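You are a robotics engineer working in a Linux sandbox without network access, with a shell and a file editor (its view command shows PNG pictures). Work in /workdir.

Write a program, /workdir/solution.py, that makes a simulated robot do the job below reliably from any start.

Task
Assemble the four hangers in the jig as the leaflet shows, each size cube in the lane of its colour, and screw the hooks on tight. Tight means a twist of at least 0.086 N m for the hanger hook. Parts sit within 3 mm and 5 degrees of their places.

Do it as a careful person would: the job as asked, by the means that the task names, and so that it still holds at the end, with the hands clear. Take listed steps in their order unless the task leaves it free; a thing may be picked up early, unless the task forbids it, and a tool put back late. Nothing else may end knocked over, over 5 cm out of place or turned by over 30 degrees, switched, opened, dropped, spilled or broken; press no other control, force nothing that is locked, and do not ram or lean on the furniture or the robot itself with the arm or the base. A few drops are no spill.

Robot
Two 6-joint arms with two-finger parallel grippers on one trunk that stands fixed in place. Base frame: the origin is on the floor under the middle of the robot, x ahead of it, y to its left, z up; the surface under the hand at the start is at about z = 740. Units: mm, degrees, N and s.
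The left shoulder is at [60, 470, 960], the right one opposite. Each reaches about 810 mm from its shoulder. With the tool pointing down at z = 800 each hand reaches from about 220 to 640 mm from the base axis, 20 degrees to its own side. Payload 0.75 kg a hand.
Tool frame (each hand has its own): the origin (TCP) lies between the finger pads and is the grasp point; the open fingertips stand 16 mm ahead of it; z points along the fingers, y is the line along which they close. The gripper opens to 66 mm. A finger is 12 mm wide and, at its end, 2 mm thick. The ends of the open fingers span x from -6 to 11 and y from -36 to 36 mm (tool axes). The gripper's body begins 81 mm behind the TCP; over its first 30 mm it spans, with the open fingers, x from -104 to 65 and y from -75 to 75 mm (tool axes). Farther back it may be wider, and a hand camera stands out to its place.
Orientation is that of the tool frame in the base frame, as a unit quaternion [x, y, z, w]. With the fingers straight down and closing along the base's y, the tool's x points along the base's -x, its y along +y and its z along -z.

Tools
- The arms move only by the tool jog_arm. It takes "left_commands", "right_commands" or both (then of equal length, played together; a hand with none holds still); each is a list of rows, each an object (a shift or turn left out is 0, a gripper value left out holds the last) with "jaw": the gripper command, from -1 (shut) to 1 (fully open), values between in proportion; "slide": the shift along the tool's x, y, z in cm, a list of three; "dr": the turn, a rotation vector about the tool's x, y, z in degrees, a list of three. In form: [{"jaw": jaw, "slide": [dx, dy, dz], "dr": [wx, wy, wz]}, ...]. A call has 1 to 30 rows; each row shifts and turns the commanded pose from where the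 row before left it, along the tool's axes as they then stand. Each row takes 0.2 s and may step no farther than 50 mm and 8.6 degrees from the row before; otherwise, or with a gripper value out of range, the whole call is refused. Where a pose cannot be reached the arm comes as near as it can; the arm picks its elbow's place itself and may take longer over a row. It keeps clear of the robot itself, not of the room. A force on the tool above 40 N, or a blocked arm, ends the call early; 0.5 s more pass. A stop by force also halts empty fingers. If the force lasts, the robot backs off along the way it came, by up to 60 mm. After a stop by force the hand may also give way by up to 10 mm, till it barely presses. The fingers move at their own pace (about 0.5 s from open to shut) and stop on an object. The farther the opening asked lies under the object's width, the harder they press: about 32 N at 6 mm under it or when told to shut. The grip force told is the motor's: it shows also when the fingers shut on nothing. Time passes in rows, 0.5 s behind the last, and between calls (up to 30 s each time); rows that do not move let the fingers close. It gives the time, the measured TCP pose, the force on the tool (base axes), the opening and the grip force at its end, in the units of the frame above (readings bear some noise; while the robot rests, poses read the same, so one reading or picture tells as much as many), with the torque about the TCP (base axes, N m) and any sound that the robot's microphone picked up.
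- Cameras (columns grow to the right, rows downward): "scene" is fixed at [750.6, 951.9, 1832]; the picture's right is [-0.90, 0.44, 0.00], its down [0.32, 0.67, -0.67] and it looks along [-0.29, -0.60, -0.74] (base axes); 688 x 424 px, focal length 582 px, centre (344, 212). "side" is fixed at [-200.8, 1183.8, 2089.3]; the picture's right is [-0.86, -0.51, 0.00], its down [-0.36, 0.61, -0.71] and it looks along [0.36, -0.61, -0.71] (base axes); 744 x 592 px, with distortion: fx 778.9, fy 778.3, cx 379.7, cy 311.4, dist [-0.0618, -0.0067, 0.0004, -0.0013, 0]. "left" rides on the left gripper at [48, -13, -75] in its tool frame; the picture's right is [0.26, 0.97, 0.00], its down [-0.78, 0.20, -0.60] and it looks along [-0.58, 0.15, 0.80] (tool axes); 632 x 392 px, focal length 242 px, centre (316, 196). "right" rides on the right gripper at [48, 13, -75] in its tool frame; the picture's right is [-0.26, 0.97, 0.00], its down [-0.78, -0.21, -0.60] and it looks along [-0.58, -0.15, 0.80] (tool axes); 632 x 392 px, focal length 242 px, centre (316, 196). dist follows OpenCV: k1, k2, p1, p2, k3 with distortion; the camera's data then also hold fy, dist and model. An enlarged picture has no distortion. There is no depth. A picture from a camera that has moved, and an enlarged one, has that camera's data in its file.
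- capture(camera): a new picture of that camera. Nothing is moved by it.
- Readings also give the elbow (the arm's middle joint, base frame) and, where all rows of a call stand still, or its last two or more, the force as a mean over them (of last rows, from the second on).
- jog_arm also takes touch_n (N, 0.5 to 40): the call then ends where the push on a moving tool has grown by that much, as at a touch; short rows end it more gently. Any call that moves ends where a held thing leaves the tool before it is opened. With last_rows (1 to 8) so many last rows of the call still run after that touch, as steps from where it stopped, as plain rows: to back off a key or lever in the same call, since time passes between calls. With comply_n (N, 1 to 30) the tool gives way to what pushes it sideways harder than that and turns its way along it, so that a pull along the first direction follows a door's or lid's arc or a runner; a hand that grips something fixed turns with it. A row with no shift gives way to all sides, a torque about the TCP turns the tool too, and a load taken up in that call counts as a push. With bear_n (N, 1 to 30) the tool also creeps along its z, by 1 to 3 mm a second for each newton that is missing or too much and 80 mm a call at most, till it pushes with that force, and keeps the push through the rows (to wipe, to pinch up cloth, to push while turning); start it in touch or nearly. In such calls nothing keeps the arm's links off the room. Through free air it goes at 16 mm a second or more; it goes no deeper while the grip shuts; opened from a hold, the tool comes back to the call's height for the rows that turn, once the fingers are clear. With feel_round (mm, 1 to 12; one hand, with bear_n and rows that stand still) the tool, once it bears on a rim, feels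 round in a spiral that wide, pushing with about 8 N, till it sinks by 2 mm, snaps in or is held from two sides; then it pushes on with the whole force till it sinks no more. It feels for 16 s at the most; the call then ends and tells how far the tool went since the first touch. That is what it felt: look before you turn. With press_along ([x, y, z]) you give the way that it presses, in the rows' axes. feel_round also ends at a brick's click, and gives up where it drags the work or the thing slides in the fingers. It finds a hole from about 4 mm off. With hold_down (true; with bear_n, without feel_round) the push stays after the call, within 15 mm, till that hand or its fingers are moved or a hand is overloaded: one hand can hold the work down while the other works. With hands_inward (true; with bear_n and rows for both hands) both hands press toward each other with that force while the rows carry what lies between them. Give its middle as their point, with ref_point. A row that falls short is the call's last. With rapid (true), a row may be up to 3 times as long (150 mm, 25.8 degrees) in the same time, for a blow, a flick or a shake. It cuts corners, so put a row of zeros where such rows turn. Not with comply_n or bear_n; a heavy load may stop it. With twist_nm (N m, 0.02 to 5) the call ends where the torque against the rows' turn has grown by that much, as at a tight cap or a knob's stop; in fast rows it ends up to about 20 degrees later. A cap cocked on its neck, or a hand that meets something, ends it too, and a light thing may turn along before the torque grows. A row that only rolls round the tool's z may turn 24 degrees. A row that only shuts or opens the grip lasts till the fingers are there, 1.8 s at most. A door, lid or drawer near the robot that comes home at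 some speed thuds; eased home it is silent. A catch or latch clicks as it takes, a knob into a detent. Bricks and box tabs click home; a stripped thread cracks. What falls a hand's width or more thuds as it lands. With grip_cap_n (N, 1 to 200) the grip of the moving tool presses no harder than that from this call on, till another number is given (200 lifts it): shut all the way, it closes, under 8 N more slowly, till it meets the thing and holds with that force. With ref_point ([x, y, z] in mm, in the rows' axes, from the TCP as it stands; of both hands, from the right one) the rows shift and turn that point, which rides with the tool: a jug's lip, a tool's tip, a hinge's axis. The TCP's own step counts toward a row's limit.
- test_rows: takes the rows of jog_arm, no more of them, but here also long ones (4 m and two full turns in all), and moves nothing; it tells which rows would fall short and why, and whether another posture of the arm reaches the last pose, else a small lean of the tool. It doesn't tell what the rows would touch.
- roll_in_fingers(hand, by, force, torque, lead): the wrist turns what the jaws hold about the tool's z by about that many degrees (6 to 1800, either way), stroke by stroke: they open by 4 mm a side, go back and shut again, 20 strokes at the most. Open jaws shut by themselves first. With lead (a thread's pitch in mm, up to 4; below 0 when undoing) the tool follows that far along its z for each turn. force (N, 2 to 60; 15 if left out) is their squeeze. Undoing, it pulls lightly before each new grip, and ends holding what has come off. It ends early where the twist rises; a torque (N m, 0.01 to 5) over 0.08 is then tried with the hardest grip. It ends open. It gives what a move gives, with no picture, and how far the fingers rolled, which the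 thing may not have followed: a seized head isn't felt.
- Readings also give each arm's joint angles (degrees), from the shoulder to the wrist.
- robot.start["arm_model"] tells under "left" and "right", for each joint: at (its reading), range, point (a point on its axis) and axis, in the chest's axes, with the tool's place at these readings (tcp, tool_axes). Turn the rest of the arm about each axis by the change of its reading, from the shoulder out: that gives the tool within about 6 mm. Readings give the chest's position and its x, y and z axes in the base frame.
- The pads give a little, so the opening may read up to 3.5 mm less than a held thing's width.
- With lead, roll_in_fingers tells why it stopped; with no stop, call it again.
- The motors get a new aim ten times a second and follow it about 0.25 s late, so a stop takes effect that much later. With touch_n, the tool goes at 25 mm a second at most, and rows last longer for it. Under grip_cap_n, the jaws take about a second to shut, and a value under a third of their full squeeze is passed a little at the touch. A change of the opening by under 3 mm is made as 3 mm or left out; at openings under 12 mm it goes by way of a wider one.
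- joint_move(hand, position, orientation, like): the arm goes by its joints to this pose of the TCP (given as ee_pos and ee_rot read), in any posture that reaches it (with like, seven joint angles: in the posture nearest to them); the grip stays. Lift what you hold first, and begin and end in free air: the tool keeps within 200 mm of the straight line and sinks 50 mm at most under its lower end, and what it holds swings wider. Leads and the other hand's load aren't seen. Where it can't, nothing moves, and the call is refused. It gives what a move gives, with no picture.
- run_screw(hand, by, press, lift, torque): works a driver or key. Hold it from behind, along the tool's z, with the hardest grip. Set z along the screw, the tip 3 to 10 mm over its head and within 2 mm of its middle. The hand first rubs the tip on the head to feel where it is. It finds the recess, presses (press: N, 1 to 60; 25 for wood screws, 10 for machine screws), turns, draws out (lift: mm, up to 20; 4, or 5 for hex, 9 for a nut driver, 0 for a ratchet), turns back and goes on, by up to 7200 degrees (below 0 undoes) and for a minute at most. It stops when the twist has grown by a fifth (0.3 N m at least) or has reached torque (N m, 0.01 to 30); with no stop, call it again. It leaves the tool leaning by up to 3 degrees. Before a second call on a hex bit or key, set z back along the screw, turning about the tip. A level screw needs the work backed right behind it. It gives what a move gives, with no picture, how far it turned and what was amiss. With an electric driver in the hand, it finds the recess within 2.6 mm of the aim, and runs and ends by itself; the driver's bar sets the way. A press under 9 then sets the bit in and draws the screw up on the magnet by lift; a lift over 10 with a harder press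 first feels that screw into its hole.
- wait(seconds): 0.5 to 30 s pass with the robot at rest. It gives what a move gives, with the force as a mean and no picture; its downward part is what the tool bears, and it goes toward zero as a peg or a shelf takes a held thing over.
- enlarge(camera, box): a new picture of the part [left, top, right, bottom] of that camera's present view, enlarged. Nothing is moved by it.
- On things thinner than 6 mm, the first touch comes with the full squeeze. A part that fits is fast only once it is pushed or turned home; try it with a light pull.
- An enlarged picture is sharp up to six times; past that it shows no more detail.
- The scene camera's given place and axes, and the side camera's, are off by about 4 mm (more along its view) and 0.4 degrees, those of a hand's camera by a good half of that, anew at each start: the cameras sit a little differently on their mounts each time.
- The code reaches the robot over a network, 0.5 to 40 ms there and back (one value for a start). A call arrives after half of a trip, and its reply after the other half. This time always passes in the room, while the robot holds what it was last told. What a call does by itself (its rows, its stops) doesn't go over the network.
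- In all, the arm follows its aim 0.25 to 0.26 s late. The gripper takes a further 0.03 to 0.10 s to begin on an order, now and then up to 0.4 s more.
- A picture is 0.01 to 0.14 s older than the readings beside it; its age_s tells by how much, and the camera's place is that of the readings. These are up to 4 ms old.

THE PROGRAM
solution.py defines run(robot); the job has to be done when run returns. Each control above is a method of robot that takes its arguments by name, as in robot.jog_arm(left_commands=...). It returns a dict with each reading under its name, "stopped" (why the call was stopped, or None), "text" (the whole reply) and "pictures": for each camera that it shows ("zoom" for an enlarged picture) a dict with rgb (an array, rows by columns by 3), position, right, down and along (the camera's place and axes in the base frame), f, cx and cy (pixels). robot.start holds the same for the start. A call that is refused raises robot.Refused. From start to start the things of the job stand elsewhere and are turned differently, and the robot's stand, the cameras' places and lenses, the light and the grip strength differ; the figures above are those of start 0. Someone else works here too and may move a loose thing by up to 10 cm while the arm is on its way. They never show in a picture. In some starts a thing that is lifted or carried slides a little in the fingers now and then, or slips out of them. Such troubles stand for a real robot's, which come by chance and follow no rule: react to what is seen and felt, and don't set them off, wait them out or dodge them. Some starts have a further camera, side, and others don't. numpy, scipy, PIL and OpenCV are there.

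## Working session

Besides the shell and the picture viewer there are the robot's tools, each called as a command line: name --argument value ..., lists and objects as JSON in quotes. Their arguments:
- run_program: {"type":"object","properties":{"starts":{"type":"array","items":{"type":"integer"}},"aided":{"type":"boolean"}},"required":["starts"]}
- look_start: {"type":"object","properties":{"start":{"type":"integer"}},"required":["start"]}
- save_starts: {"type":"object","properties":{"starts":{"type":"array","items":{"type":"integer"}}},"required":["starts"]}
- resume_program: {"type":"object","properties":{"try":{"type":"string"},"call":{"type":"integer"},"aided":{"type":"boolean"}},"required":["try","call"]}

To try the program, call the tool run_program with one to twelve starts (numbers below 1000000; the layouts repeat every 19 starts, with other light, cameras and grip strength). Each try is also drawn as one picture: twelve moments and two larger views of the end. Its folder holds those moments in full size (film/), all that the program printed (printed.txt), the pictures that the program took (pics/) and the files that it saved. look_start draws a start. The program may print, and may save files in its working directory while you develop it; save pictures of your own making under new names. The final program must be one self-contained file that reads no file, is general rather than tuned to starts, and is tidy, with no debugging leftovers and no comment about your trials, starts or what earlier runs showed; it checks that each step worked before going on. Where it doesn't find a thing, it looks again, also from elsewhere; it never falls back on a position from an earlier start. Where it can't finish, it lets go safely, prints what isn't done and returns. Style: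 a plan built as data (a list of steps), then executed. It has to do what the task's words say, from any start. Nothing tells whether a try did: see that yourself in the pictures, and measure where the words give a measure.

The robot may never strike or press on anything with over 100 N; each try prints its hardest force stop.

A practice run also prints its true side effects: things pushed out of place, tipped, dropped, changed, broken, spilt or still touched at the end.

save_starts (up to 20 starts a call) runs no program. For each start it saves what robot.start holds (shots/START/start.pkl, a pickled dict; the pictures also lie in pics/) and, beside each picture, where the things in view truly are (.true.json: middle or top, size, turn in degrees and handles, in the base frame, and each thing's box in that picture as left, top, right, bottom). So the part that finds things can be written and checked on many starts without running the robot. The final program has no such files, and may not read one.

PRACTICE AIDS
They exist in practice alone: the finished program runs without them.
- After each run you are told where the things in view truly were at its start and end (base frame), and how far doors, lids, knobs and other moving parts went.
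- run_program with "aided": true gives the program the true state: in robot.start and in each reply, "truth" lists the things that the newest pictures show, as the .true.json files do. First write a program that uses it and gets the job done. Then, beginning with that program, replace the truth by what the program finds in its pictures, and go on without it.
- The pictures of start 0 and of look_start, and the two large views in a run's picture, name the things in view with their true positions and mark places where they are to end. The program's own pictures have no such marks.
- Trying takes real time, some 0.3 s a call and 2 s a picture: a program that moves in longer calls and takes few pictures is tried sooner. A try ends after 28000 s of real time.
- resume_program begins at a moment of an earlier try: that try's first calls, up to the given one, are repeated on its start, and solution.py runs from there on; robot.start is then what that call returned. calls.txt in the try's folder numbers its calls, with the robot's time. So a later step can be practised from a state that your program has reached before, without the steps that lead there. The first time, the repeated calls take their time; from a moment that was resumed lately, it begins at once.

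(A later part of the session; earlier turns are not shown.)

```bash
cd /workdir; cat src/80_job.py; cat dev/full.py dev/debug.py dev/aid.py
```

```text
# ---------------------------------------------------------------- the job

class Job:
    """The things that the steps of the plan do."""

    HEIGHTS = {'bar': 0, 'yoke': BAR_TOP, 'cube': YOKE_TOP + 8, 'hook': CUBE_TOP}

    def __init__(self, robot):
        self.cell = Cell(robot)
        self.eyes = Eyes(self.cell)
        self.hands = Hands(self.cell, self.eyes)

    def place(self, kind, colour):
        return self.cell.jig.pose @ pose(p=(LANES[colour], 0, self.HEIGHTS[kind]))

    def goals(self, kind, colour):
        return [self.place(kind, colour) @ A for A in (spins(24) if kind == 'hook' else HANDLING[kind].alike)]

    def far_first(self, arm):
        return sorted(COLOURS, key=lambda colour: -np.linalg.norm(self.place('bar', colour)[:3, 3] - arm.shoulder))

    def loose(self, kind, colour):
        return [part for part in self.cell.loose() if part.kind == kind and part.colour in ('', colour)]

    def bring_jig_in_reach(self):
        """Turns the jig a little, if the right arm cannot work well in its far lane."""
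        arm, jig = self.cell.right, self.cell.jig
        pivot = apply(jig.pose, (0, -77 * np.sign(apply(inv(jig.pose), arm.shoulder)[1]), 0))
        turned = wrap(yaw_of(jig.pose) - self.cell.jig_yaw)
        costs = {angle: far_lane_cost(arm, turned_about(jig.pose, pivot, angle)) + abs(angle) / (12 * RAD) + 0.8 * (angle != 0)
                 for angle in np.array([0, -8, 8, -12, 12, -16, 16, -19, 19]) * RAD if not angle or abs(turned + angle) < 20 * RAD}
        angle = min(costs, key=costs.get)
        log('jig costs', np.array(list(costs.values())))
        if angle:
            self.hands.swing_jig(arm, pivot, angle)
            self.eyes.measure_jig()

    def stops(self, part, colour):
        """Places where the part can change grip on its way."""
        stops = [(T, 'ground') for T in resting_places(self.cell, part)] if part.kind in ('cube', 'hook') else [
            (T, 'air') for T in meeting_places()]
        if part.kind == 'bar':
            stops += [(self.place('bar', other), 'slot') for other in COLOURS if other != colour and not self.cell.hangers[other]]
        return stops

    def choose(self, kind, colour):
        """The part to bring next, and its first leg. One that is held or lies astray goes first, unless it is buried."""
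        cell, goals = self.cell, self.goals(kind, colour)
        parts = self.loose(kind, colour)
        for part in parts:
            part.pose = cell.rested(part)
        held = [part for part in parts if any(arm.load is part for arm in cell.arms)]
        free = [part for part in parts if not cell.buried(part)]
        for group in [held] if held else [[part for part in free if part.astray], free, parts]:
            legs = [(first_leg(cell, part, goals), part) for part in group]
            if not any(leg and leg.cost < 4 for leg, _ in legs):
                legs = [(first_leg(cell, part, goals, self.stops(part, colour)), part) for part in group]
            if any(leg for leg, _ in legs):
                return min((pair for pair in legs if pair[0]), key=lambda pair: pair[0].cost)
        raise Trouble(f'no grip takes the {kind} to its place')

    def seat(self, part, colour):
        """If the part sits in its place in that lane, its ideal pose there; else None."""
        goals = [raised(T, THREAD * (part.kind == 'hook')) for T in self.goals(part.kind, colour)]
        goal = min(goals, key=lambda T: gap(T, part.pose)[1])
        distance, angle = gap(goal, part.pose)
        return goal if distance < 6 and angle < HANDLING[part.kind].skew * RAD else None

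    def carry(self, leg, part, hanger):
        """Does one leg, and looks whether the part has stayed where it was left."""
        self.hands.take(leg, part)
        if leg.end == 'air':
            return self.hands.hold_out(leg.arm, leg.goal)
        if leg.end == 'ground':
            self.hands.set_down(leg.arm, leg.goal)
            there = self.eyes.measure(leg.arm, part, (1.5, 1.5, 1.5, 1.5, 1.5, 2 if leg.grip.fine else 8))
        else:
            self.hands.mount(leg.arm, leg.goal, hanger)
            part.pose = raised(part.pose, THREAD * (part.kind == 'hook'))
            there = self.eyes.stays(leg.arm, part, hanger)
        if not there:
            log('   NOT THERE')
            self.eyes.lose(part)

    def fit(self, kind, colour):
        """Brings a part of that kind to its place on the hanger in the lane of that colour."""
        cell, hanger = self.cell, self.cell.hangers[colour]
        for _ in range(7):
            for part in self.loose(kind, colour):
                if (seat := self.seat(part, colour)) is not None:
                    part.pose, part.astray, hanger[kind] = seat, False, part
            if kind in hanger:
                return
            if not self.loose(kind, colour):
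                if not self.eyes.seek(kind, colour, cell.jig.place):
                    raise Missing(f'no loose {kind} is to be seen')
                continue
            leg, part = self.choose(kind, colour)
            log(f'{kind} {colour}: {leg.arm.side} from {leg.start[:3, 3]} to {leg.goal[:3, 3]} {leg.end} tilt', round(math.acos(-(leg.start @ leg.grip.pose)[2, 2]) / RAD), round(math.acos(-(leg.goal @ leg.grip.pose)[2, 2]) / RAD), 'cost', round(leg.cost, 2), '' if leg.grip.fine else f'ROUGH {apply(leg.grip.pose, TIP)} {leg.grip.width}')
            self.carry(leg, part, hanger)
        raise Trouble(f'the {kind} does not stay in its place')

    def tighten(self, colour):
        """Screws the hook of that lane on tight, with the cube square under it. A hook that has come off is set on again."""
        arm, hanger, lead = self.cell.right, self.cell.hangers[colour], 0.0
        self.fit('hook', colour)
        for tries_left in reversed(range(4)):
            if not self.hands.screw(arm, hanger['hook'], colour):
                self.eyes.lose(hanger.pop('hook'))
                raise Trouble('the hook was not on its stud')
            skew = self.eyes.skew(arm, hanger['cube'])
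            if abs(skew) < (3 if tries_left > 1 else 4) * RAD:
                return
            if tries_left:
                lead = np.clip(lead - 0.7 * skew, -6 * RAD, 6 * RAD) * (tries_left < 3)
                self.hands.slacken(arm, hanger['hook'], colour)
                self.hands.square(hanger['cube'], lead)
        raise Trouble('the cube does not stay square')

    def free_hands(self):
        for arm in self.cell.arms:
            if arm.load:
                self.hands.put_back(arm)

    def recover(self):
        """After trouble, sets down what is still held and makes sure of the jig."""
        self.free_hands()
        if self.cell.unknown not in self.cell.things:
            self.eyes.measure_jig()

    def park(self):
        self.free_hands()
        for arm in sorted(self.cell.arms, key=lambda arm: abs(arm.tcp[1, 3])):
            self.cell.park(arm)


# ---------------------------------------------------------------- the plan

ATTEMPTS = 7


@dataclass
class Step:
    what: str
    act: Callable
    lane: str = ''      # the colour of the hanger that it works on; without one, all later steps depend on it


def preparation(job):
    return [Step('find the jig and calibrate the arms on it', job.cell.calibrate),
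            Step('find the parts', job.eyes.survey),
            Step('bring the jig within reach', job.bring_jig_in_reach)]


def assembly(job):
    """The steps of the leaflet: all bars, all yokes, all size cubes, then the hooks. Each arm works towards itself."""
    steps = []
    for kind, arm in (('bar', job.cell.left), ('yoke', job.cell.right), ('cube', job.cell.left), ('hook', job.cell.right)):
        for colour in job.far_first(arm):
            steps.append(Step(f'fit the {kind} in the {colour} lane', partial(job.fit, kind, colour), colour))
            if kind == 'hook':
                steps.append(Step(f'screw the hook tight in the {colour} lane', partial(job.tighten, colour), colour))
    return steps


def attempt(job, act, recover=True):
    """Tries something till it works, and tells whether it did."""
    for count in range(ATTEMPTS):
        try:
            if count and recover:
                job.recover()
            act()
            return True
        except (Trouble, job.cell.robot.Refused, ValueError) as trouble:
            print(f'trouble: {trouble}')
            log('TROUBLE', trouble); trouble_hook(job, trouble, count)
        except Missing as trouble:
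            print(f'trouble: {trouble}')
            break
    return False


def execute(job, steps):
    """Does the steps in order, but for those that depend on one that failed. Gives the steps that are not done."""
    undone = []
    for step in steps:
        if any(failed.lane in ('', step.lane) for failed in undone):
            undone.append(step)
        elif not attempt(job, step.act):
            undone.append(step)
            attempt(job, job.free_hands, recover=False)
    return undone


def run(robot):
    job = Job(robot)
    undone = [step.what for step in execute(job, preparation(job))]
    undone += ['assemble the hangers'] if undone else [step.what for step in execute(job, assembly(job))]
    if not attempt(job, job.park, recover=False):
        undone.append('clear the hands away')
    print('\n'.join(f'not done: {what}' for what in undone) or 'done: four hangers assembled, hooks tight')
# dev: whole pipeline with checkpoints; INJECT = {kind: share of the carry at which the jaws open}
STATE={}
import builtins
def print(*a,**k):
    if k or not str(a[0]).startswith('trouble'): builtins.print(*a,**k)
def short(step):
    w=step.what.split()
    return {'find':'calibrate' if w[2]=='jig' else 'survey','bring':'jig'}.get(w[0]) or ('screw' if w[0]=='screw' else w[2])+'_'+step.lane
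def upgrade(job):
    C=job.cell
    if not hasattr(C,'jig_yaw'): C.jig_yaw=yaw_of(C.jig.pose)
    if not hasattr(job.hands,'turns'): job.hands.turns=dict.fromkeys(COLOURS,0.)
    for A in C.arms:
        if not hasattr(A,'range'): A.range=A.limits-A.SPARE
        if not hasattr(A,'grip'): A.grip=A.source=None
def trouble_hook(job,e,count):
    import traceback
    robot=ROBOT[0]
    if not isinstance(e,Trouble): log('ERROR',traceback.format_exc())
    scene(robot,min(job.cell.arms,key=lambda A:A.tcp[2,3]).tcp[:3,3]-30*UP,3)
    checkpoint(f"{STATE['name']}_t{count}",(job,STATE['done']),robot)
def injector(job,plan):
    import random
    C=job.cell;travel=Cell.travel;rnd=random.Random(int(ROBOT[0].n)+len(plan))
    def bad(self,arm,goal):
        key=STATE['name']
        if arm.load and key in plan:
            share=plan.pop(key);path=self.route(arm,goal);arm.wish=arm.q.copy();arm.drift[:]=0
            rows=arm.rows(path[:max(1,int(len(path)*share))]);rows[-1]=dict(rows[-1],jaw=arm.grip.opening/33-1)
            try: arm.play(rows+[{}]*2)
            except Trouble as e: pass
            arm.slipped=True;log('DROPPED',arm.load.kind,(arm.tcp@arm.hold)[:3,3]);raise Trouble('injected drop')
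        travel(self,arm,goal)
    Cell.travel=bad
def run(robot):
    if RESUME:
        (job,done),robot=restore(RESUME,robot);ROBOT[0]=robot;upgrade(job)
    else: robot=ROBOT[0]=Counting(robot);job=Job(robot);done=[]
    stop,*drops=STOP.split(',');STATE['done']=done
    if drops==['random']:
        import random
        r=random.Random(int(robot.start['pictures']['left']['rgb'].sum()))
        plan={f'{k}_{r.choice(COLOURS)}':r.uniform(.2,1) for k in HANDLING};log('plan',plan);injector(job,plan);drops=[]
    if drops: injector(job,{d.split('=')[0]:float(d.split('=')[1]) for d in drops})
    failed=set();first=RESUME and '_t' in RESUME.split('/')[-1]
    for stage in(preparation,assembly):
        for step in stage(job):
            name=STATE['name']=short(step)
            if name in done or step.lane in failed: continue
            if stop and name.startswith(stop): return
            if first: first=False;attempt(job,job.recover,False)
            if execute(job,[step]):
                print('FAILED',name);log('FAILED',name);failed.add(step.lane)
                if not step.lane or drops: return
                continue
            done.append(name);checkpoint(name,(job,done),robot)
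    attempt(job,job.park,False)
    scene(robot,job.cell.jig.place+60*UP,4)
    import resource
    print('END t',robot.t,'failed',failed,'MB',resource.getrusage(0).ru_maxrss//1024)

# ---- dev only
import pickle,sys,types,os,time
def _register():
    m=types.ModuleType('<run_path>');m.__dict__.update(globals());sys.modules['<run_path>']=m
class Counting:
    def __init__(s,robot,n=0): s._r=robot;s.n=n;s.start=robot.start;s.Refused=robot.Refused;s.t=0;s.last=None
    def __getattr__(s,k):
        f=getattr(s._r,k)
        def g(**kw):
            s.n+=1;r=f(**kw);s.t=r.get('t',s.t);s.last=r;return r
        return g
class _P(pickle.Pickler):
    def persistent_id(s,o): return 'robot' if isinstance(o,Counting) else None
def checkpoint(name,obj,robot):
    _register()
    with open(f'ck_{name}.pkl','wb') as f: _P(f).dump((obj,robot.n,robot.start))
    with open('log.txt','a') as f: print(f'[{name} call {robot.n} t {robot.t:.0f} cpu {time.process_time():.0f}]',file=f)
def restore(path,robot):
    _register();R=Counting(robot)
    class U(pickle.Unpickler):
        def persistent_load(s,p): return R
    obj,R.n,R.start=U(open(path,'rb')).load();return obj,R
np.set_printoptions(precision=2,suppress=True,linewidth=200)

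ROBOT=[None];NFIT=[0]
def log(*a):
    head=f'{ROBOT[0].t:5.0f} {ROBOT[0].n:4d} f{NFIT[0]}'
    with open('log.txt','a') as f: print(head,*a,file=f)
    if any(w in str(a[0]) for w in('ERROR',)): print(head,*a,flush=True)
def scene(robot,P,k=6,cam='scene'):
    c=robot.start['pictures'].get(cam)
    if c is None: return
    X=np.array(P)-c['position'];u=c['cx']+c['f']*(X@c['right'])/(X@c['along']);w=c['cy']+c['f']*(X@c['down'])/(X@c['along'])
    H,W=c['rgb'].shape[:2]
    try: robot.enlarge(camera=cam,box=[u-W/2/k,w-H/2/k,u+W/2/k,w+H/2/k])
    except Exception as e: pass
_track=track
def track(sights,pieces,spread,tries=48):
    f=_track(sights,pieces,spread,tries);NFIT[0]+=1
    def png(v):
        if not hasattr(v,'file'): v.file=f'v{NFIT[0]}_{id(v)%100000}.png';cv2.imwrite('fit_'+v.file,v.rgb.astype(np.uint8),[cv2.IMWRITE_PNG_COMPRESSION,1])
        return v.file
    P=lambda ps:[(p.corners,p.radius,p.paint) for p in ps]
    rec=dict(n=NFIT[0],who=sys._getframe(1).f_code.co_name,pieces=P(pieces),spread=spread,nudge=f.nudge,share=f.share,call=ROBOT[0].n,
        sights=[dict(file=png(s.view),f=s.view.f,c=s.view.centre+.5,cam=s.view.pose,fingers=(s.view.fingers.pose,P(s.view.fingers.pieces)),pose=s.pose.copy(),label=type(s)!=Sight,
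                     screens=[(t.kind,t.pose.copy(),None if t.pieces is SHAPES.get(t.kind) else P(t.pieces)) for t in s.screens]) for s in sights])
    with open('fits.pkl','ab') as o: pickle.dump(rec,o)
    return f
_play=Arm.play
def _logged(s,rows,**o):
    t=ROBOT[0].t
    try: _play(s,rows,**o)
    finally:
        with open('moves.txt','a') as f: print(f'{ROBOT[0].n:4d} {s.side[0]} {sys._getframe(2).f_code.co_name[:7]:7s} n{len(rows):2d} dt{ROBOT[0].t-t:4.1f} q',(s.q/RAD).round(1),'miss',((s.q-s.wish)/RAD).round(2),'mm',(s.tcp[:3,3]-s.tool(s.wish)[:3,3]).round(1),'F',s.force,file=f)
Arm.play=_logged
_lookd=look
def look(arm,target=None,span=None):
    v=_lookd(arm,target,span)
    if sys._getframe(1).f_code.co_name=='scout':
        with open('scouts.pkl','ab') as o: pickle.dump(dict(call=ROBOT[0].n,rgb=v.rgb.astype(np.uint8),f=v.f,c=v.centre+.5,pose=v.pose,tcp=arm.tcp,opening=arm.opening),o)
    return v
```

```bash
cd /workdir; cat src/20_arm.py src/15_shapes.py
```

```text
# ---------------------------------------------------------------- the arms

class Arm:
    """One arm. Joint vectors are readings; poses are true ones, as far as the arm is calibrated."""

    JOINTS = [0, 1, 3, 4, 5, 6]
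    KNEE, LEAST_WRIST = (14 * RAD, 154 * RAD), 5 * RAD
    SPARE = np.array([(3, -3), (3, -1.3), (10, -3), (3, -3), (7, -3), (3, -3)]) * RAD

    def __init__(self, robot, side):
        self.robot, self.side = robot, side
        model = robot.start['arm_model'][side]
        points = np.array(model['point'])[self.JOINTS]
        upper = points[2] - points[1]
        self.sense = model['axis'][0][2]
        self.shoulder = points[1] + np.round(robot.start['chest position'])
        self.upper = np.linalg.norm(upper)
        self.bend = math.atan2((rot_z(self.sense * model['at'][0] * RAD).T @ upper)[0], upper[2]) - model['at'][1] * RAD
        self.fore = np.linalg.norm(points[4] - points[2])
        self.fore_points = np.concatenate([ring(42, z, 8) for z in np.linspace(0, self.fore + 30, 12)])
        self.hand = np.linalg.norm(model['tcp'] - points[4])
        self.range = (np.array(model['range'])[self.JOINTS] + (2, -2)) * RAD
        self.range[1, 1] += 1.8 * RAD
        self.range[2], self.range[4, 0] = self.KNEE, self.LEAST_WRIST
        self.limits = self.range + self.SPARE       # plans keep within these
        self.errors = np.zeros(15)      # of the joints' zeros (6), the shoulder's place (3), the camera's mount (6)
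        self.note(robot.start)
        self.whole_view = robot.start['pictures'][side]
        self.mount = inv(self.links(self.q)[2]) @ camera_pose(self.whole_view)
        self.aim = self.q - self.slack(self.q)[0]       # what the motors were last told
        self.wish = self.q.copy()                       # where that was meant to bring the joints
        self.drift = np.zeros(6)
        self.load = self.grip = None                    # the part in the fingers, and how it was meant to be held
        self.source = None                              # the pose from which it was lifted, unless it was handed over
        self.slipped = False
        self.grasp = self.hold = np.eye(4)              # its pose in the tool frame: when it was taken, and now

    def links(self, q):
        """Elbow, wrist and tool pose of the ideal arm."""
        base = rot_z(self.sense * q[0])
        elbow = self.shoulder + base @ rot_y(q[1] + self.bend)[:, 2] * self.upper
        fore = base @ rot_y(q[1] + q[2])
        wrist = elbow + fore[:, 2] * self.fore
        R = fore @ rot_z(self.sense * q[3]) @ rot_y(q[4]) @ rot_z(self.sense * q[5])
        return elbow, wrist, pose(R, wrist + R[:, 2] * self.hand)

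    def tool(self, q, errors=None):
        errors = self.errors if errors is None else errors
        return shifted(self.links(q + errors[:6])[2], errors[6:9])

    @property
    def tcp(self):
        return self.tool(self.q)

    @property
    def lens(self):
        """The hand camera's pose in the tool frame."""
        return nudged(self.mount, self.errors[9:])

    def joints(self, T, limits=None):
        """The readings at which the tool truly has this pose, or None if they are beyond the limits."""
        low, high = (self.limits if limits is None else limits).T
        w = T[:3, 3] - T[:3, 2] * self.hand - self.shoulder - self.errors[6:9]
        c = (w @ w - self.upper ** 2 - self.fore ** 2) / (2 * self.upper * self.fore)
        if abs(c) > 1:
            return None
        knee, heading = math.acos(c), math.atan2(w[1], w[0])
        lift = (math.atan2(math.hypot(w[0], w[1]), w[2])
                - math.atan2(self.fore * math.sin(knee), self.upper + self.fore * c))
        M = (rot_z(heading) @ rot_y(lift + knee)).T @ T[:3, :3]
        q = np.array([self.sense * heading, lift - self.bend, knee + self.bend,
                      self.sense * math.atan2(M[1, 2], M[0, 2]), math.acos(min(1.0, M[2, 2])),
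                      self.sense * math.atan2(M[2, 1], -M[2, 0])]) - self.errors[:6]
        return q if np.all((q > low) & (q < high)) else None

    def posture(self, T):
        q = self.joints(T, self.range)
        if q is None:
            raise Trouble(f'the {self.side} arm does not reach')
        return q

    def bearing(self, point):
        return math.atan2(point[1] - self.shoulder[1], point[0] - self.shoulder[0])

    def slack(self, q):
        """How far the joints sag from their aim, and how far friction makes them trail it."""
        lever = math.sin(q[1] + self.bend) + 0.6 * math.sin(q[1] + q[2])
        return (np.array([0, lever, 0.35, 0, 0.1, 0]) * RAD,
                np.array([0.17, 0.25 + 0.52 * lever, 0.38, 0.05, 0.08, 0]) * RAD)

    def note(self, reply):
        """Takes in a reply. The rounded joint angles are sharpened with the tool's and the elbow's readings."""
        read = {key[len(self.side) + 1:]: value for key, value in reply.items() if key.startswith(self.side)}
        rough = np.array(read['joint angles'])[self.JOINTS] * RAD
        axes = Rotation.from_quat(read['ee_rot']).as_matrix()

        def misfit(q):
            elbow, _, T = self.links(q)
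            return np.r_[(q - rough) / (0.04 * RAD), (T[:3, 3] - read['ee_pos']) / 0.06,
                         (elbow - read['elbow']) / 0.15, rotvec(axes.T @ T[:3, :3]) / (0.05 * RAD)]

        self.q = rough - np.linalg.lstsq(slopes(misfit, rough), misfit(rough), rcond=None)[0]
        self.opening = read['finger_gap']
        self.force, self.moment = np.array(read['ft_force']), np.array(read['moment'])

    def rows(self, path):
        """Rows that take the joints along the path, with sag and friction allowed for."""
        rows = []
        for q in path:
            sag, friction = self.slack(q)
            aim = q - sag + friction * np.clip((q - self.wish) / (0.04 * RAD), -1, 1) - self.drift
            length, angle = gap(self.links(self.aim)[2], self.links(aim)[2])
            for step in np.linspace(self.aim, aim, 2 + int(max(length / 45, angle / (8 * RAD))))[1:]:
                move = inv(self.links(self.aim)[2]) @ self.links(step)[2]
                rows.append({'slide': (move[:3, 3] / 10).tolist(), 'dr': (rotvec(move[:3, :3]) / RAD).tolist()})
                self.aim = step
            self.wish = np.array(q)
        return rows

    def play(self, rows, **options):
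        for first in range(0, len(rows), 30):
            try:
                reply = self.robot.jog_arm(**{self.side + '_commands': rows[first:first + 30]}, **options)
                self.note(reply)
                fault = reply['stopped'] or 'out of reach' in reply['text'] and 'it fell short'
                if 'out of reach' in reply['text']: log('   SHORTFALL', [l for l in reply['text'].split('\n') if 'out of reach' in l], self.q / RAD)
            except self.robot.Refused as refusal:
                fault = str(refusal)
            if fault:
                self.aim, self.wish = self.q - self.slack(self.q)[0], self.q.copy()
                self.slipped |= 'left the tool' in fault
                raise Trouble(f'the {self.side} arm was stopped: {fault}')

    def follow(self, path, learn=0.0, rest=0):
        """Moves along the path. In free air, a share of the miss is learnt for the next move."""
        self.wish = self.q.copy()
        self.play(self.rows(path) + [{}] * rest)
        self.drift += learn * (self.q - self.wish)

    def travel(self, path):
        self.drift[:] = 0
        self.follow(path, rest=2)

    def straight(self, start, goal, step=10.0):
        length, angle = gap(start, goal)
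        return [self.posture(between(start, goal, share)) for share in eased(max(length / step, angle / (5 * RAD)))]

    def glide(self, goal, step=10.0, learn=0.0, rest=0):
        self.follow(self.straight(self.tcp, goal, step), learn, rest)

    def settle(self, goal, within=0.6, point=(0, 0, 0)):
        """Homes in on the goal, in free air, till a point of the tool frame is that near its place sideways."""
        for _ in range(4):
            self.glide(goal, learn=0.3)
            miss = apply(self.tcp, point) - apply(goal, point)
            if np.linalg.norm(miss[:2]) < within and abs(miss[2]) < 2 * within:
                break

    def spin(self, angles, **options):
        """Rolls the last joint alone, by one angle a row. Tells whether it got there without a stop."""
        reply = self.robot.jog_arm(**{self.side + '_commands': [{'dr': [0, 0, a / RAD]} for a in angles]}, **options)
        self.note(reply)
        self.aim[5] += self.sense * sum(angles)
        if reply['stopped']:
            self.aim = self.q - self.slack(self.q)[0]
        return not reply['stopped']

    @property
    def twist(self):
        """The torque against a roll that does up a screw."""
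        return -self.moment @ self.tcp[:3, 2]

    def jaws(self, opening, **options):
        self.play([{'jaw': float(np.clip(opening / 33 - 1, -1, 1))}], **options)

    def lifted(self, q, rise):
        """The joints for a hand that much higher, drawn in as far as the reach demands."""
        T = raised(self.tool(q), rise)
        inward = -rot_z(self.bearing(T[:3, 3] - T[:3, 2] * self.hand))[:, 0]
        options = (self.joints(shifted(T, back * inward)) for back in range(0, 200, 10))
        return next((option for option in options if option is not None), None)

    def strain(self, q):
        """How awkward a posture is: zero in mid range, growing towards the limits and the stretched arm."""
        room = np.minimum(q - self.limits[:, 0], self.limits[:, 1] - q) / RAD
        return float((np.maximum(1 - room / [10, 12, 24, 50, 20, 25], 0) ** 2).sum())

    def points(self, T, opening=None):
        """Points on the hand at pose T: as it is, with what it holds; or else empty and that far open."""
        points = hand_points(round(self.opening if opening is None else opening))
        if opening is None and self.load:
            points = np.r_[points, apply(self.hold, part_points(self.load.kind))]
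        return apply(T, points)

    def forearm(self, q):
        """A frame at the elbow, with its z towards the wrist."""
        elbow, wrist, _ = self.links(q + self.errors[:6])
        return pose(swing(UP, wrist - elbow), elbow + self.errors[6:9])

    def bulk(self, q):
        """Points on the forearm, the hand and what it holds."""
        return np.r_[apply(self.forearm(q), self.fore_points), self.points(self.tool(q))]

    def fingers(self, T):
        return fixture(T, *finger_pieces(self.opening + 1.5 * bool(self.load)))

    def body(self):
        """The forearm and the hand as they stand."""
        return [fixture(self.forearm(self.q), box((-42, 42), (-42, 42), (0, self.fore + 40))), self.fingers(self.tcp),
                fixture(self.tcp, *[box(*spans) for spans in HAND_BOXES])]

    def carried(self):
        return [Thing(self.load.kind, self.tcp @ self.hold)] if self.load else []

    def reset_aim(self):
        """Tells the motors their aim outright, which rows alone cannot. Only in free air."""
        self.aim, self.drift = self.q - self.slack(self.q)[0], np.zeros(6)
        T = self.links(self.aim)[2]
        self.note(self.robot.joint_move(hand=self.side, position=T[:3, 3].tolist(),
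                                        orientation=Rotation.from_matrix(T[:3, :3]).as_quat().tolist()))


# ---------------------------------------------------------------- shapes

COLOURS = ('red', 'yellow', 'green', 'blue')
LANES = dict(zip(COLOURS, (-105.0, -35.0, 35.0, 105.0)))    # across the jig; its y runs along the lanes
SIZES = dict(zip(COLOURS, ('2Y', '4Y', '6Y', '8Y')))
LABELS = np.array([[-119.85, -58.75, 0], [-49.75, -59.0, 0], [20.4, -58.25, 0], [90.5, -58.15, 0]])
TABLE_Z, TRAY_Z, FLOOR_Z = 740.0, 752.0, 766.2
BLOCK_TOP = 24.0        # this and the next heights are above the jig's floor
BAR_TOP, YOKE_TOP, CUBE_TOP, STUD_TOP = 12.0, 70.0, 86.0, 94.0
LOOP_TOP, THREAD, PITCH = 73.0, 4.5, 0.8        # of a hook: the middle of its topmost wire, how far it screws down


@dataclass
class Piece:
    """A convex piece of a thing: the hull of its corners, padded by a radius."""
    corners: np.ndarray
    radius: float = 0.0
    paint: str = ''

    def moved(self, T):
        return Piece(apply(T, self.corners), self.radius, self.paint)


def box(x, y, z, radius=0.0, paint=''):
    corners = np.array([[a, b, c] for a in x for b in y for c in z], float)
    return Piece(corners - radius * np.sign(corners - corners.mean(0)), radius, paint)


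def rod(a, b, radius, paint='chrome'):
    return Piece(np.array([a, b], float), radius, paint)


def ring(radius, z, sides=24):
    a = np.arange(sides) * 2 * math.pi / sides
    return np.c_[radius * np.cos(a), radius * np.sin(a), np.full(sides, z)]


YOKE = np.array([[0, 34, 58], [13, 32.3, 58], [30, 30, 54], [52, 20.2, 44.2], [75, 10, 34], [97.5, 0, 24],
                 [121, 0, 13.5], [125, 0, 9]])      # along it, underside, top
HOOK_WIRE = [(0, 0, 18), (0, 0, 27.4)] + [(20.4 * math.cos(a), 0, 52.3 + 20.4 * math.sin(a))
                                          for a in (35.3 * np.arange(8) - 56) * RAD]


def yoke_pieces():
    return [Piece(np.array([[x, side * s[0], z] for x in (-7, 7) for s in pair for z in s[1:]]), 0, 'wood')
            for side in (-1, 1) for pair in zip(YOKE, YOKE[1:])] + [Piece(ring(3.2, 58), 0, 'hole')]


def cube_pieces(colour=''):
    return [box((-8, 8), (-8, 8), (-8, 8), 1.45, colour), Piece(ring(3.2, 8), 0, 'hole'), Piece(ring(3.2, -8)[::-1], 0, 'hole')]


def hook_pieces():
    return ([Piece(np.r_[ring(6.5, 0), ring(6.5, 14.8)], 0, 'chrome'), Piece(np.r_[ring(6.5, 14.8), ring(3, 18)], 0, 'cone')]
            + [rod(a, b, 1.83) for a, b in zip(HOOK_WIRE, HOOK_WIRE[1:])])


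def bench_pieces():
    """The table, the tray with its racks, the leaflet and the bin, from the middle of the bars' rack."""
    racks = [box((-102, 102), (y + 103 * side, y + 135 * side), (TRAY_Z, TRAY_Z + 14))
             for y in (0, -606) for side in (-1, 1)]
    leaflet = [box((118 + 0.5 * rise, 330), (-590, -125), (TABLE_Z, TABLE_Z + rise + 27)) for rise in range(0, 270, 27)]
    return [box((-212, 103), (-744, 138), (TABLE_Z - 20, TRAY_Z)), box((-258, 700), (-950, 600), (0, TABLE_Z)),
            box((-10, 400), (-950, -768), (TABLE_Z, 812)), box((-258, 700), (-1000, -945), (0, 1500))] + racks + leaflet


def jig_pieces():
    gaps = [-124.5] + [x + d for x in LANES.values() for d in (-7.5, 7.5)] + [124.5]
    ends = [box(x, y, (0, BLOCK_TOP)) for side in (-1, 1)
            for x, y in [((-124.5, 124.5), (127 * side, 134 * side))]
            + [(pair, (104 * side, 126 * side)) for pair in zip(gaps[::2], gaps[1::2])]]
    return [box((-128, 128), (-135, 135), (TRAY_Z - FLOOR_Z, 0))] + ends


# A part's origin is on its axis, at its foot; a cube's is in its middle.
SHAPES = {
    'bar': [box((-7, 7), (y - 29, y + 29), (0, BAR_TOP), 2.2, 'wood') for y in np.linspace(-96, 96, 5)]
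           + [rod((0, 0, BAR_TOP), (0, 0, STUD_TOP - 10), 2.5),
              Piece(np.r_[ring(2.5, STUD_TOP - 10), ring(2.5, STUD_TOP)], 0, 'thread')],
    'yoke': yoke_pieces(),
    'cube': cube_pieces(),
    'hook': hook_pieces(),
    'jig': jig_pieces(),
    'bench': bench_pieces(),
}
PATCHES = [box((x - 21, x + 21), (30, 90), (0,), 0, colour) for colour, x in LANES.items()]
STICKERS = [box((x - 7, x + 7), (y - 11, y + 11), (0,), 0, 'label') for x, y, _ in LABELS]
TRAY = [box((-212, 103), (y, y + 63), (TABLE_Z, TRAY_Z), 0, 'tray') for y in range(-744, 138, 63)] + SHAPES['bench'][4:8]


def grid(x, y, z, spacing):
    axes = [np.linspace(*span, 2 + int((span[1] - span[0]) / spacing)) for span in (x, y, z)]
    points = np.stack(np.meshgrid(*axes), -1).reshape(-1, 3)
    return points[((points == points.min(0)) | (points == points.max(0))).any(1)]


def finger_section(back):
    """A finger's extent along the tool's x, and outward from the pad's tip, that far behind its end."""
    return (max(-3 - 0.35 * back, -28), min(7.5 + 0.28 * back, 28)), (0.1 * back, min(2 + 0.42 * back, 27))


def finger_pieces(opening):
    backs = (0, 2, 4, 7, 10, 14, 19, 25, 32, 40, 50, 62, 75)
    slices = [(finger_section(b)[0], (0.1 * a, finger_section(b)[1][1]), (16 - b, 16 - a)) for a, b in zip(backs, backs[1:])]
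    return [box(x, side * (opening / 2 + np.array(y)), z) for side in (-1, 1)
            for x, y, z in slices + [((-28, 24), (7, 48), (-80, -50))]]


@lru_cache(None)
def hand_points(opening):
    """Points on the fingers and on the body of a hand, in the tool frame."""
    fingers = [(x, side * (opening / 2 + y), 16 - back) for side in (-1, 1)
               for back in (0, 4, 9, 15, 22, 30, 40, 52, 64, 76, 88)
               for x in np.linspace(*finger_section(back)[0], 3 + back // 12) for y in finger_section(back)[1]]
    return np.r_[fingers, HAND_BODY]


HAND_BOXES = [((-24, 26), (-78, 78), (-114, -79)), ((28, 67), (-25, 25), (-96, -72)),
              ((-106, -40), (-24, 24), (-135, -79)), ((-38, 38), (-34, 34), (-235, -130))]
HAND_BODY = np.concatenate([grid(*spans, spacing) for spans, spacing in zip(HAND_BOXES, (17, 14, 24, 26))])


@lru_cache(None)
def part_points(kind):
    """Points on a part, in its own frame."""
    points = []
    for piece in SHAPES[kind]:
        low, high = piece.corners.min(0) - piece.radius, piece.corners.max(0) + piece.radius
        points.append(piece.corners if kind in ('yoke', 'hook') else grid(*zip(low, high), 16))
    return np.unique(np.concatenate(points), axis=0)


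@dataclass(eq=False)
class Thing:
    kind: str
    pose: np.ndarray
    colour: str = ''
    pieces: list = None
    astray: bool = False        # it has fallen or been moved, and may lie anyhow

    def __post_init__(self):
        self.pieces = self.pieces or (cube_pieces(self.colour) if self.colour else SHAPES[self.kind])

    @property
    def place(self):
        return self.pose[:3, 3]


def fixture(T, *pieces):
    return Thing('fixture', T, pieces=list(pieces))


class Obstacles:
    """The boxes round the pieces of some things."""

    def __init__(self, things):
        found = [(thing.pose, piece.corners.min(0) - piece.radius, piece.corners.max(0) + piece.radius)
                 for thing in things for piece in thing.pieces]
        self.axes = np.array([T[:3, :3] for T, _, _ in found])
        self.middles = np.array([apply(T, (low + high) / 2) for T, low, high in found])
        self.halves = np.array([(high - low) / 2 for _, low, high in found])

    def local(self, points, chosen=slice(None)):
        return (points[None] - self.middles[chosen, None]) @ self.axes[chosen]

    def distances(self, points, enough=40.0):
        """How far each point is from the nearest box; below zero if it is inside."""
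        low, high = points.min(0) - enough, points.max(0) + enough
        spans = np.einsum('bij,bj->bi', abs(self.axes), self.halves)
        near = ((self.middles + spans > low) & (self.middles - spans < high)).all(1)
        beyond = abs(self.local(points, near)) - self.halves[near, None]
        return (np.linalg.norm(np.maximum(beyond, 0), axis=2) + np.minimum(beyond.max(2), 0)).min(0, initial=enough)

    def clearance(self, points, enough=40.0):
        return self.distances(points, enough).min()

    def passage(self, eye, points):
        """Where the lines from the eye to the points enter and leave each box, as shares of their lengths."""
        start = self.local(eye[None])
        way = self.local(points) - start + 1e-9
        a, b = (-self.halves[:, None] - start) / way, (self.halves[:, None] - start) / way
        return np.minimum(a, b).max(2), np.maximum(a, b).min(2)

    def hide(self, eye, points):
        """Which of the points cannot be seen from the eye."""
        enter, leave = self.passage(eye, points)
        return ((enter < leave) & (leave > 0) & (enter < 1 - 2 / np.linalg.norm(points - eye, axis=1))).any(0)
```

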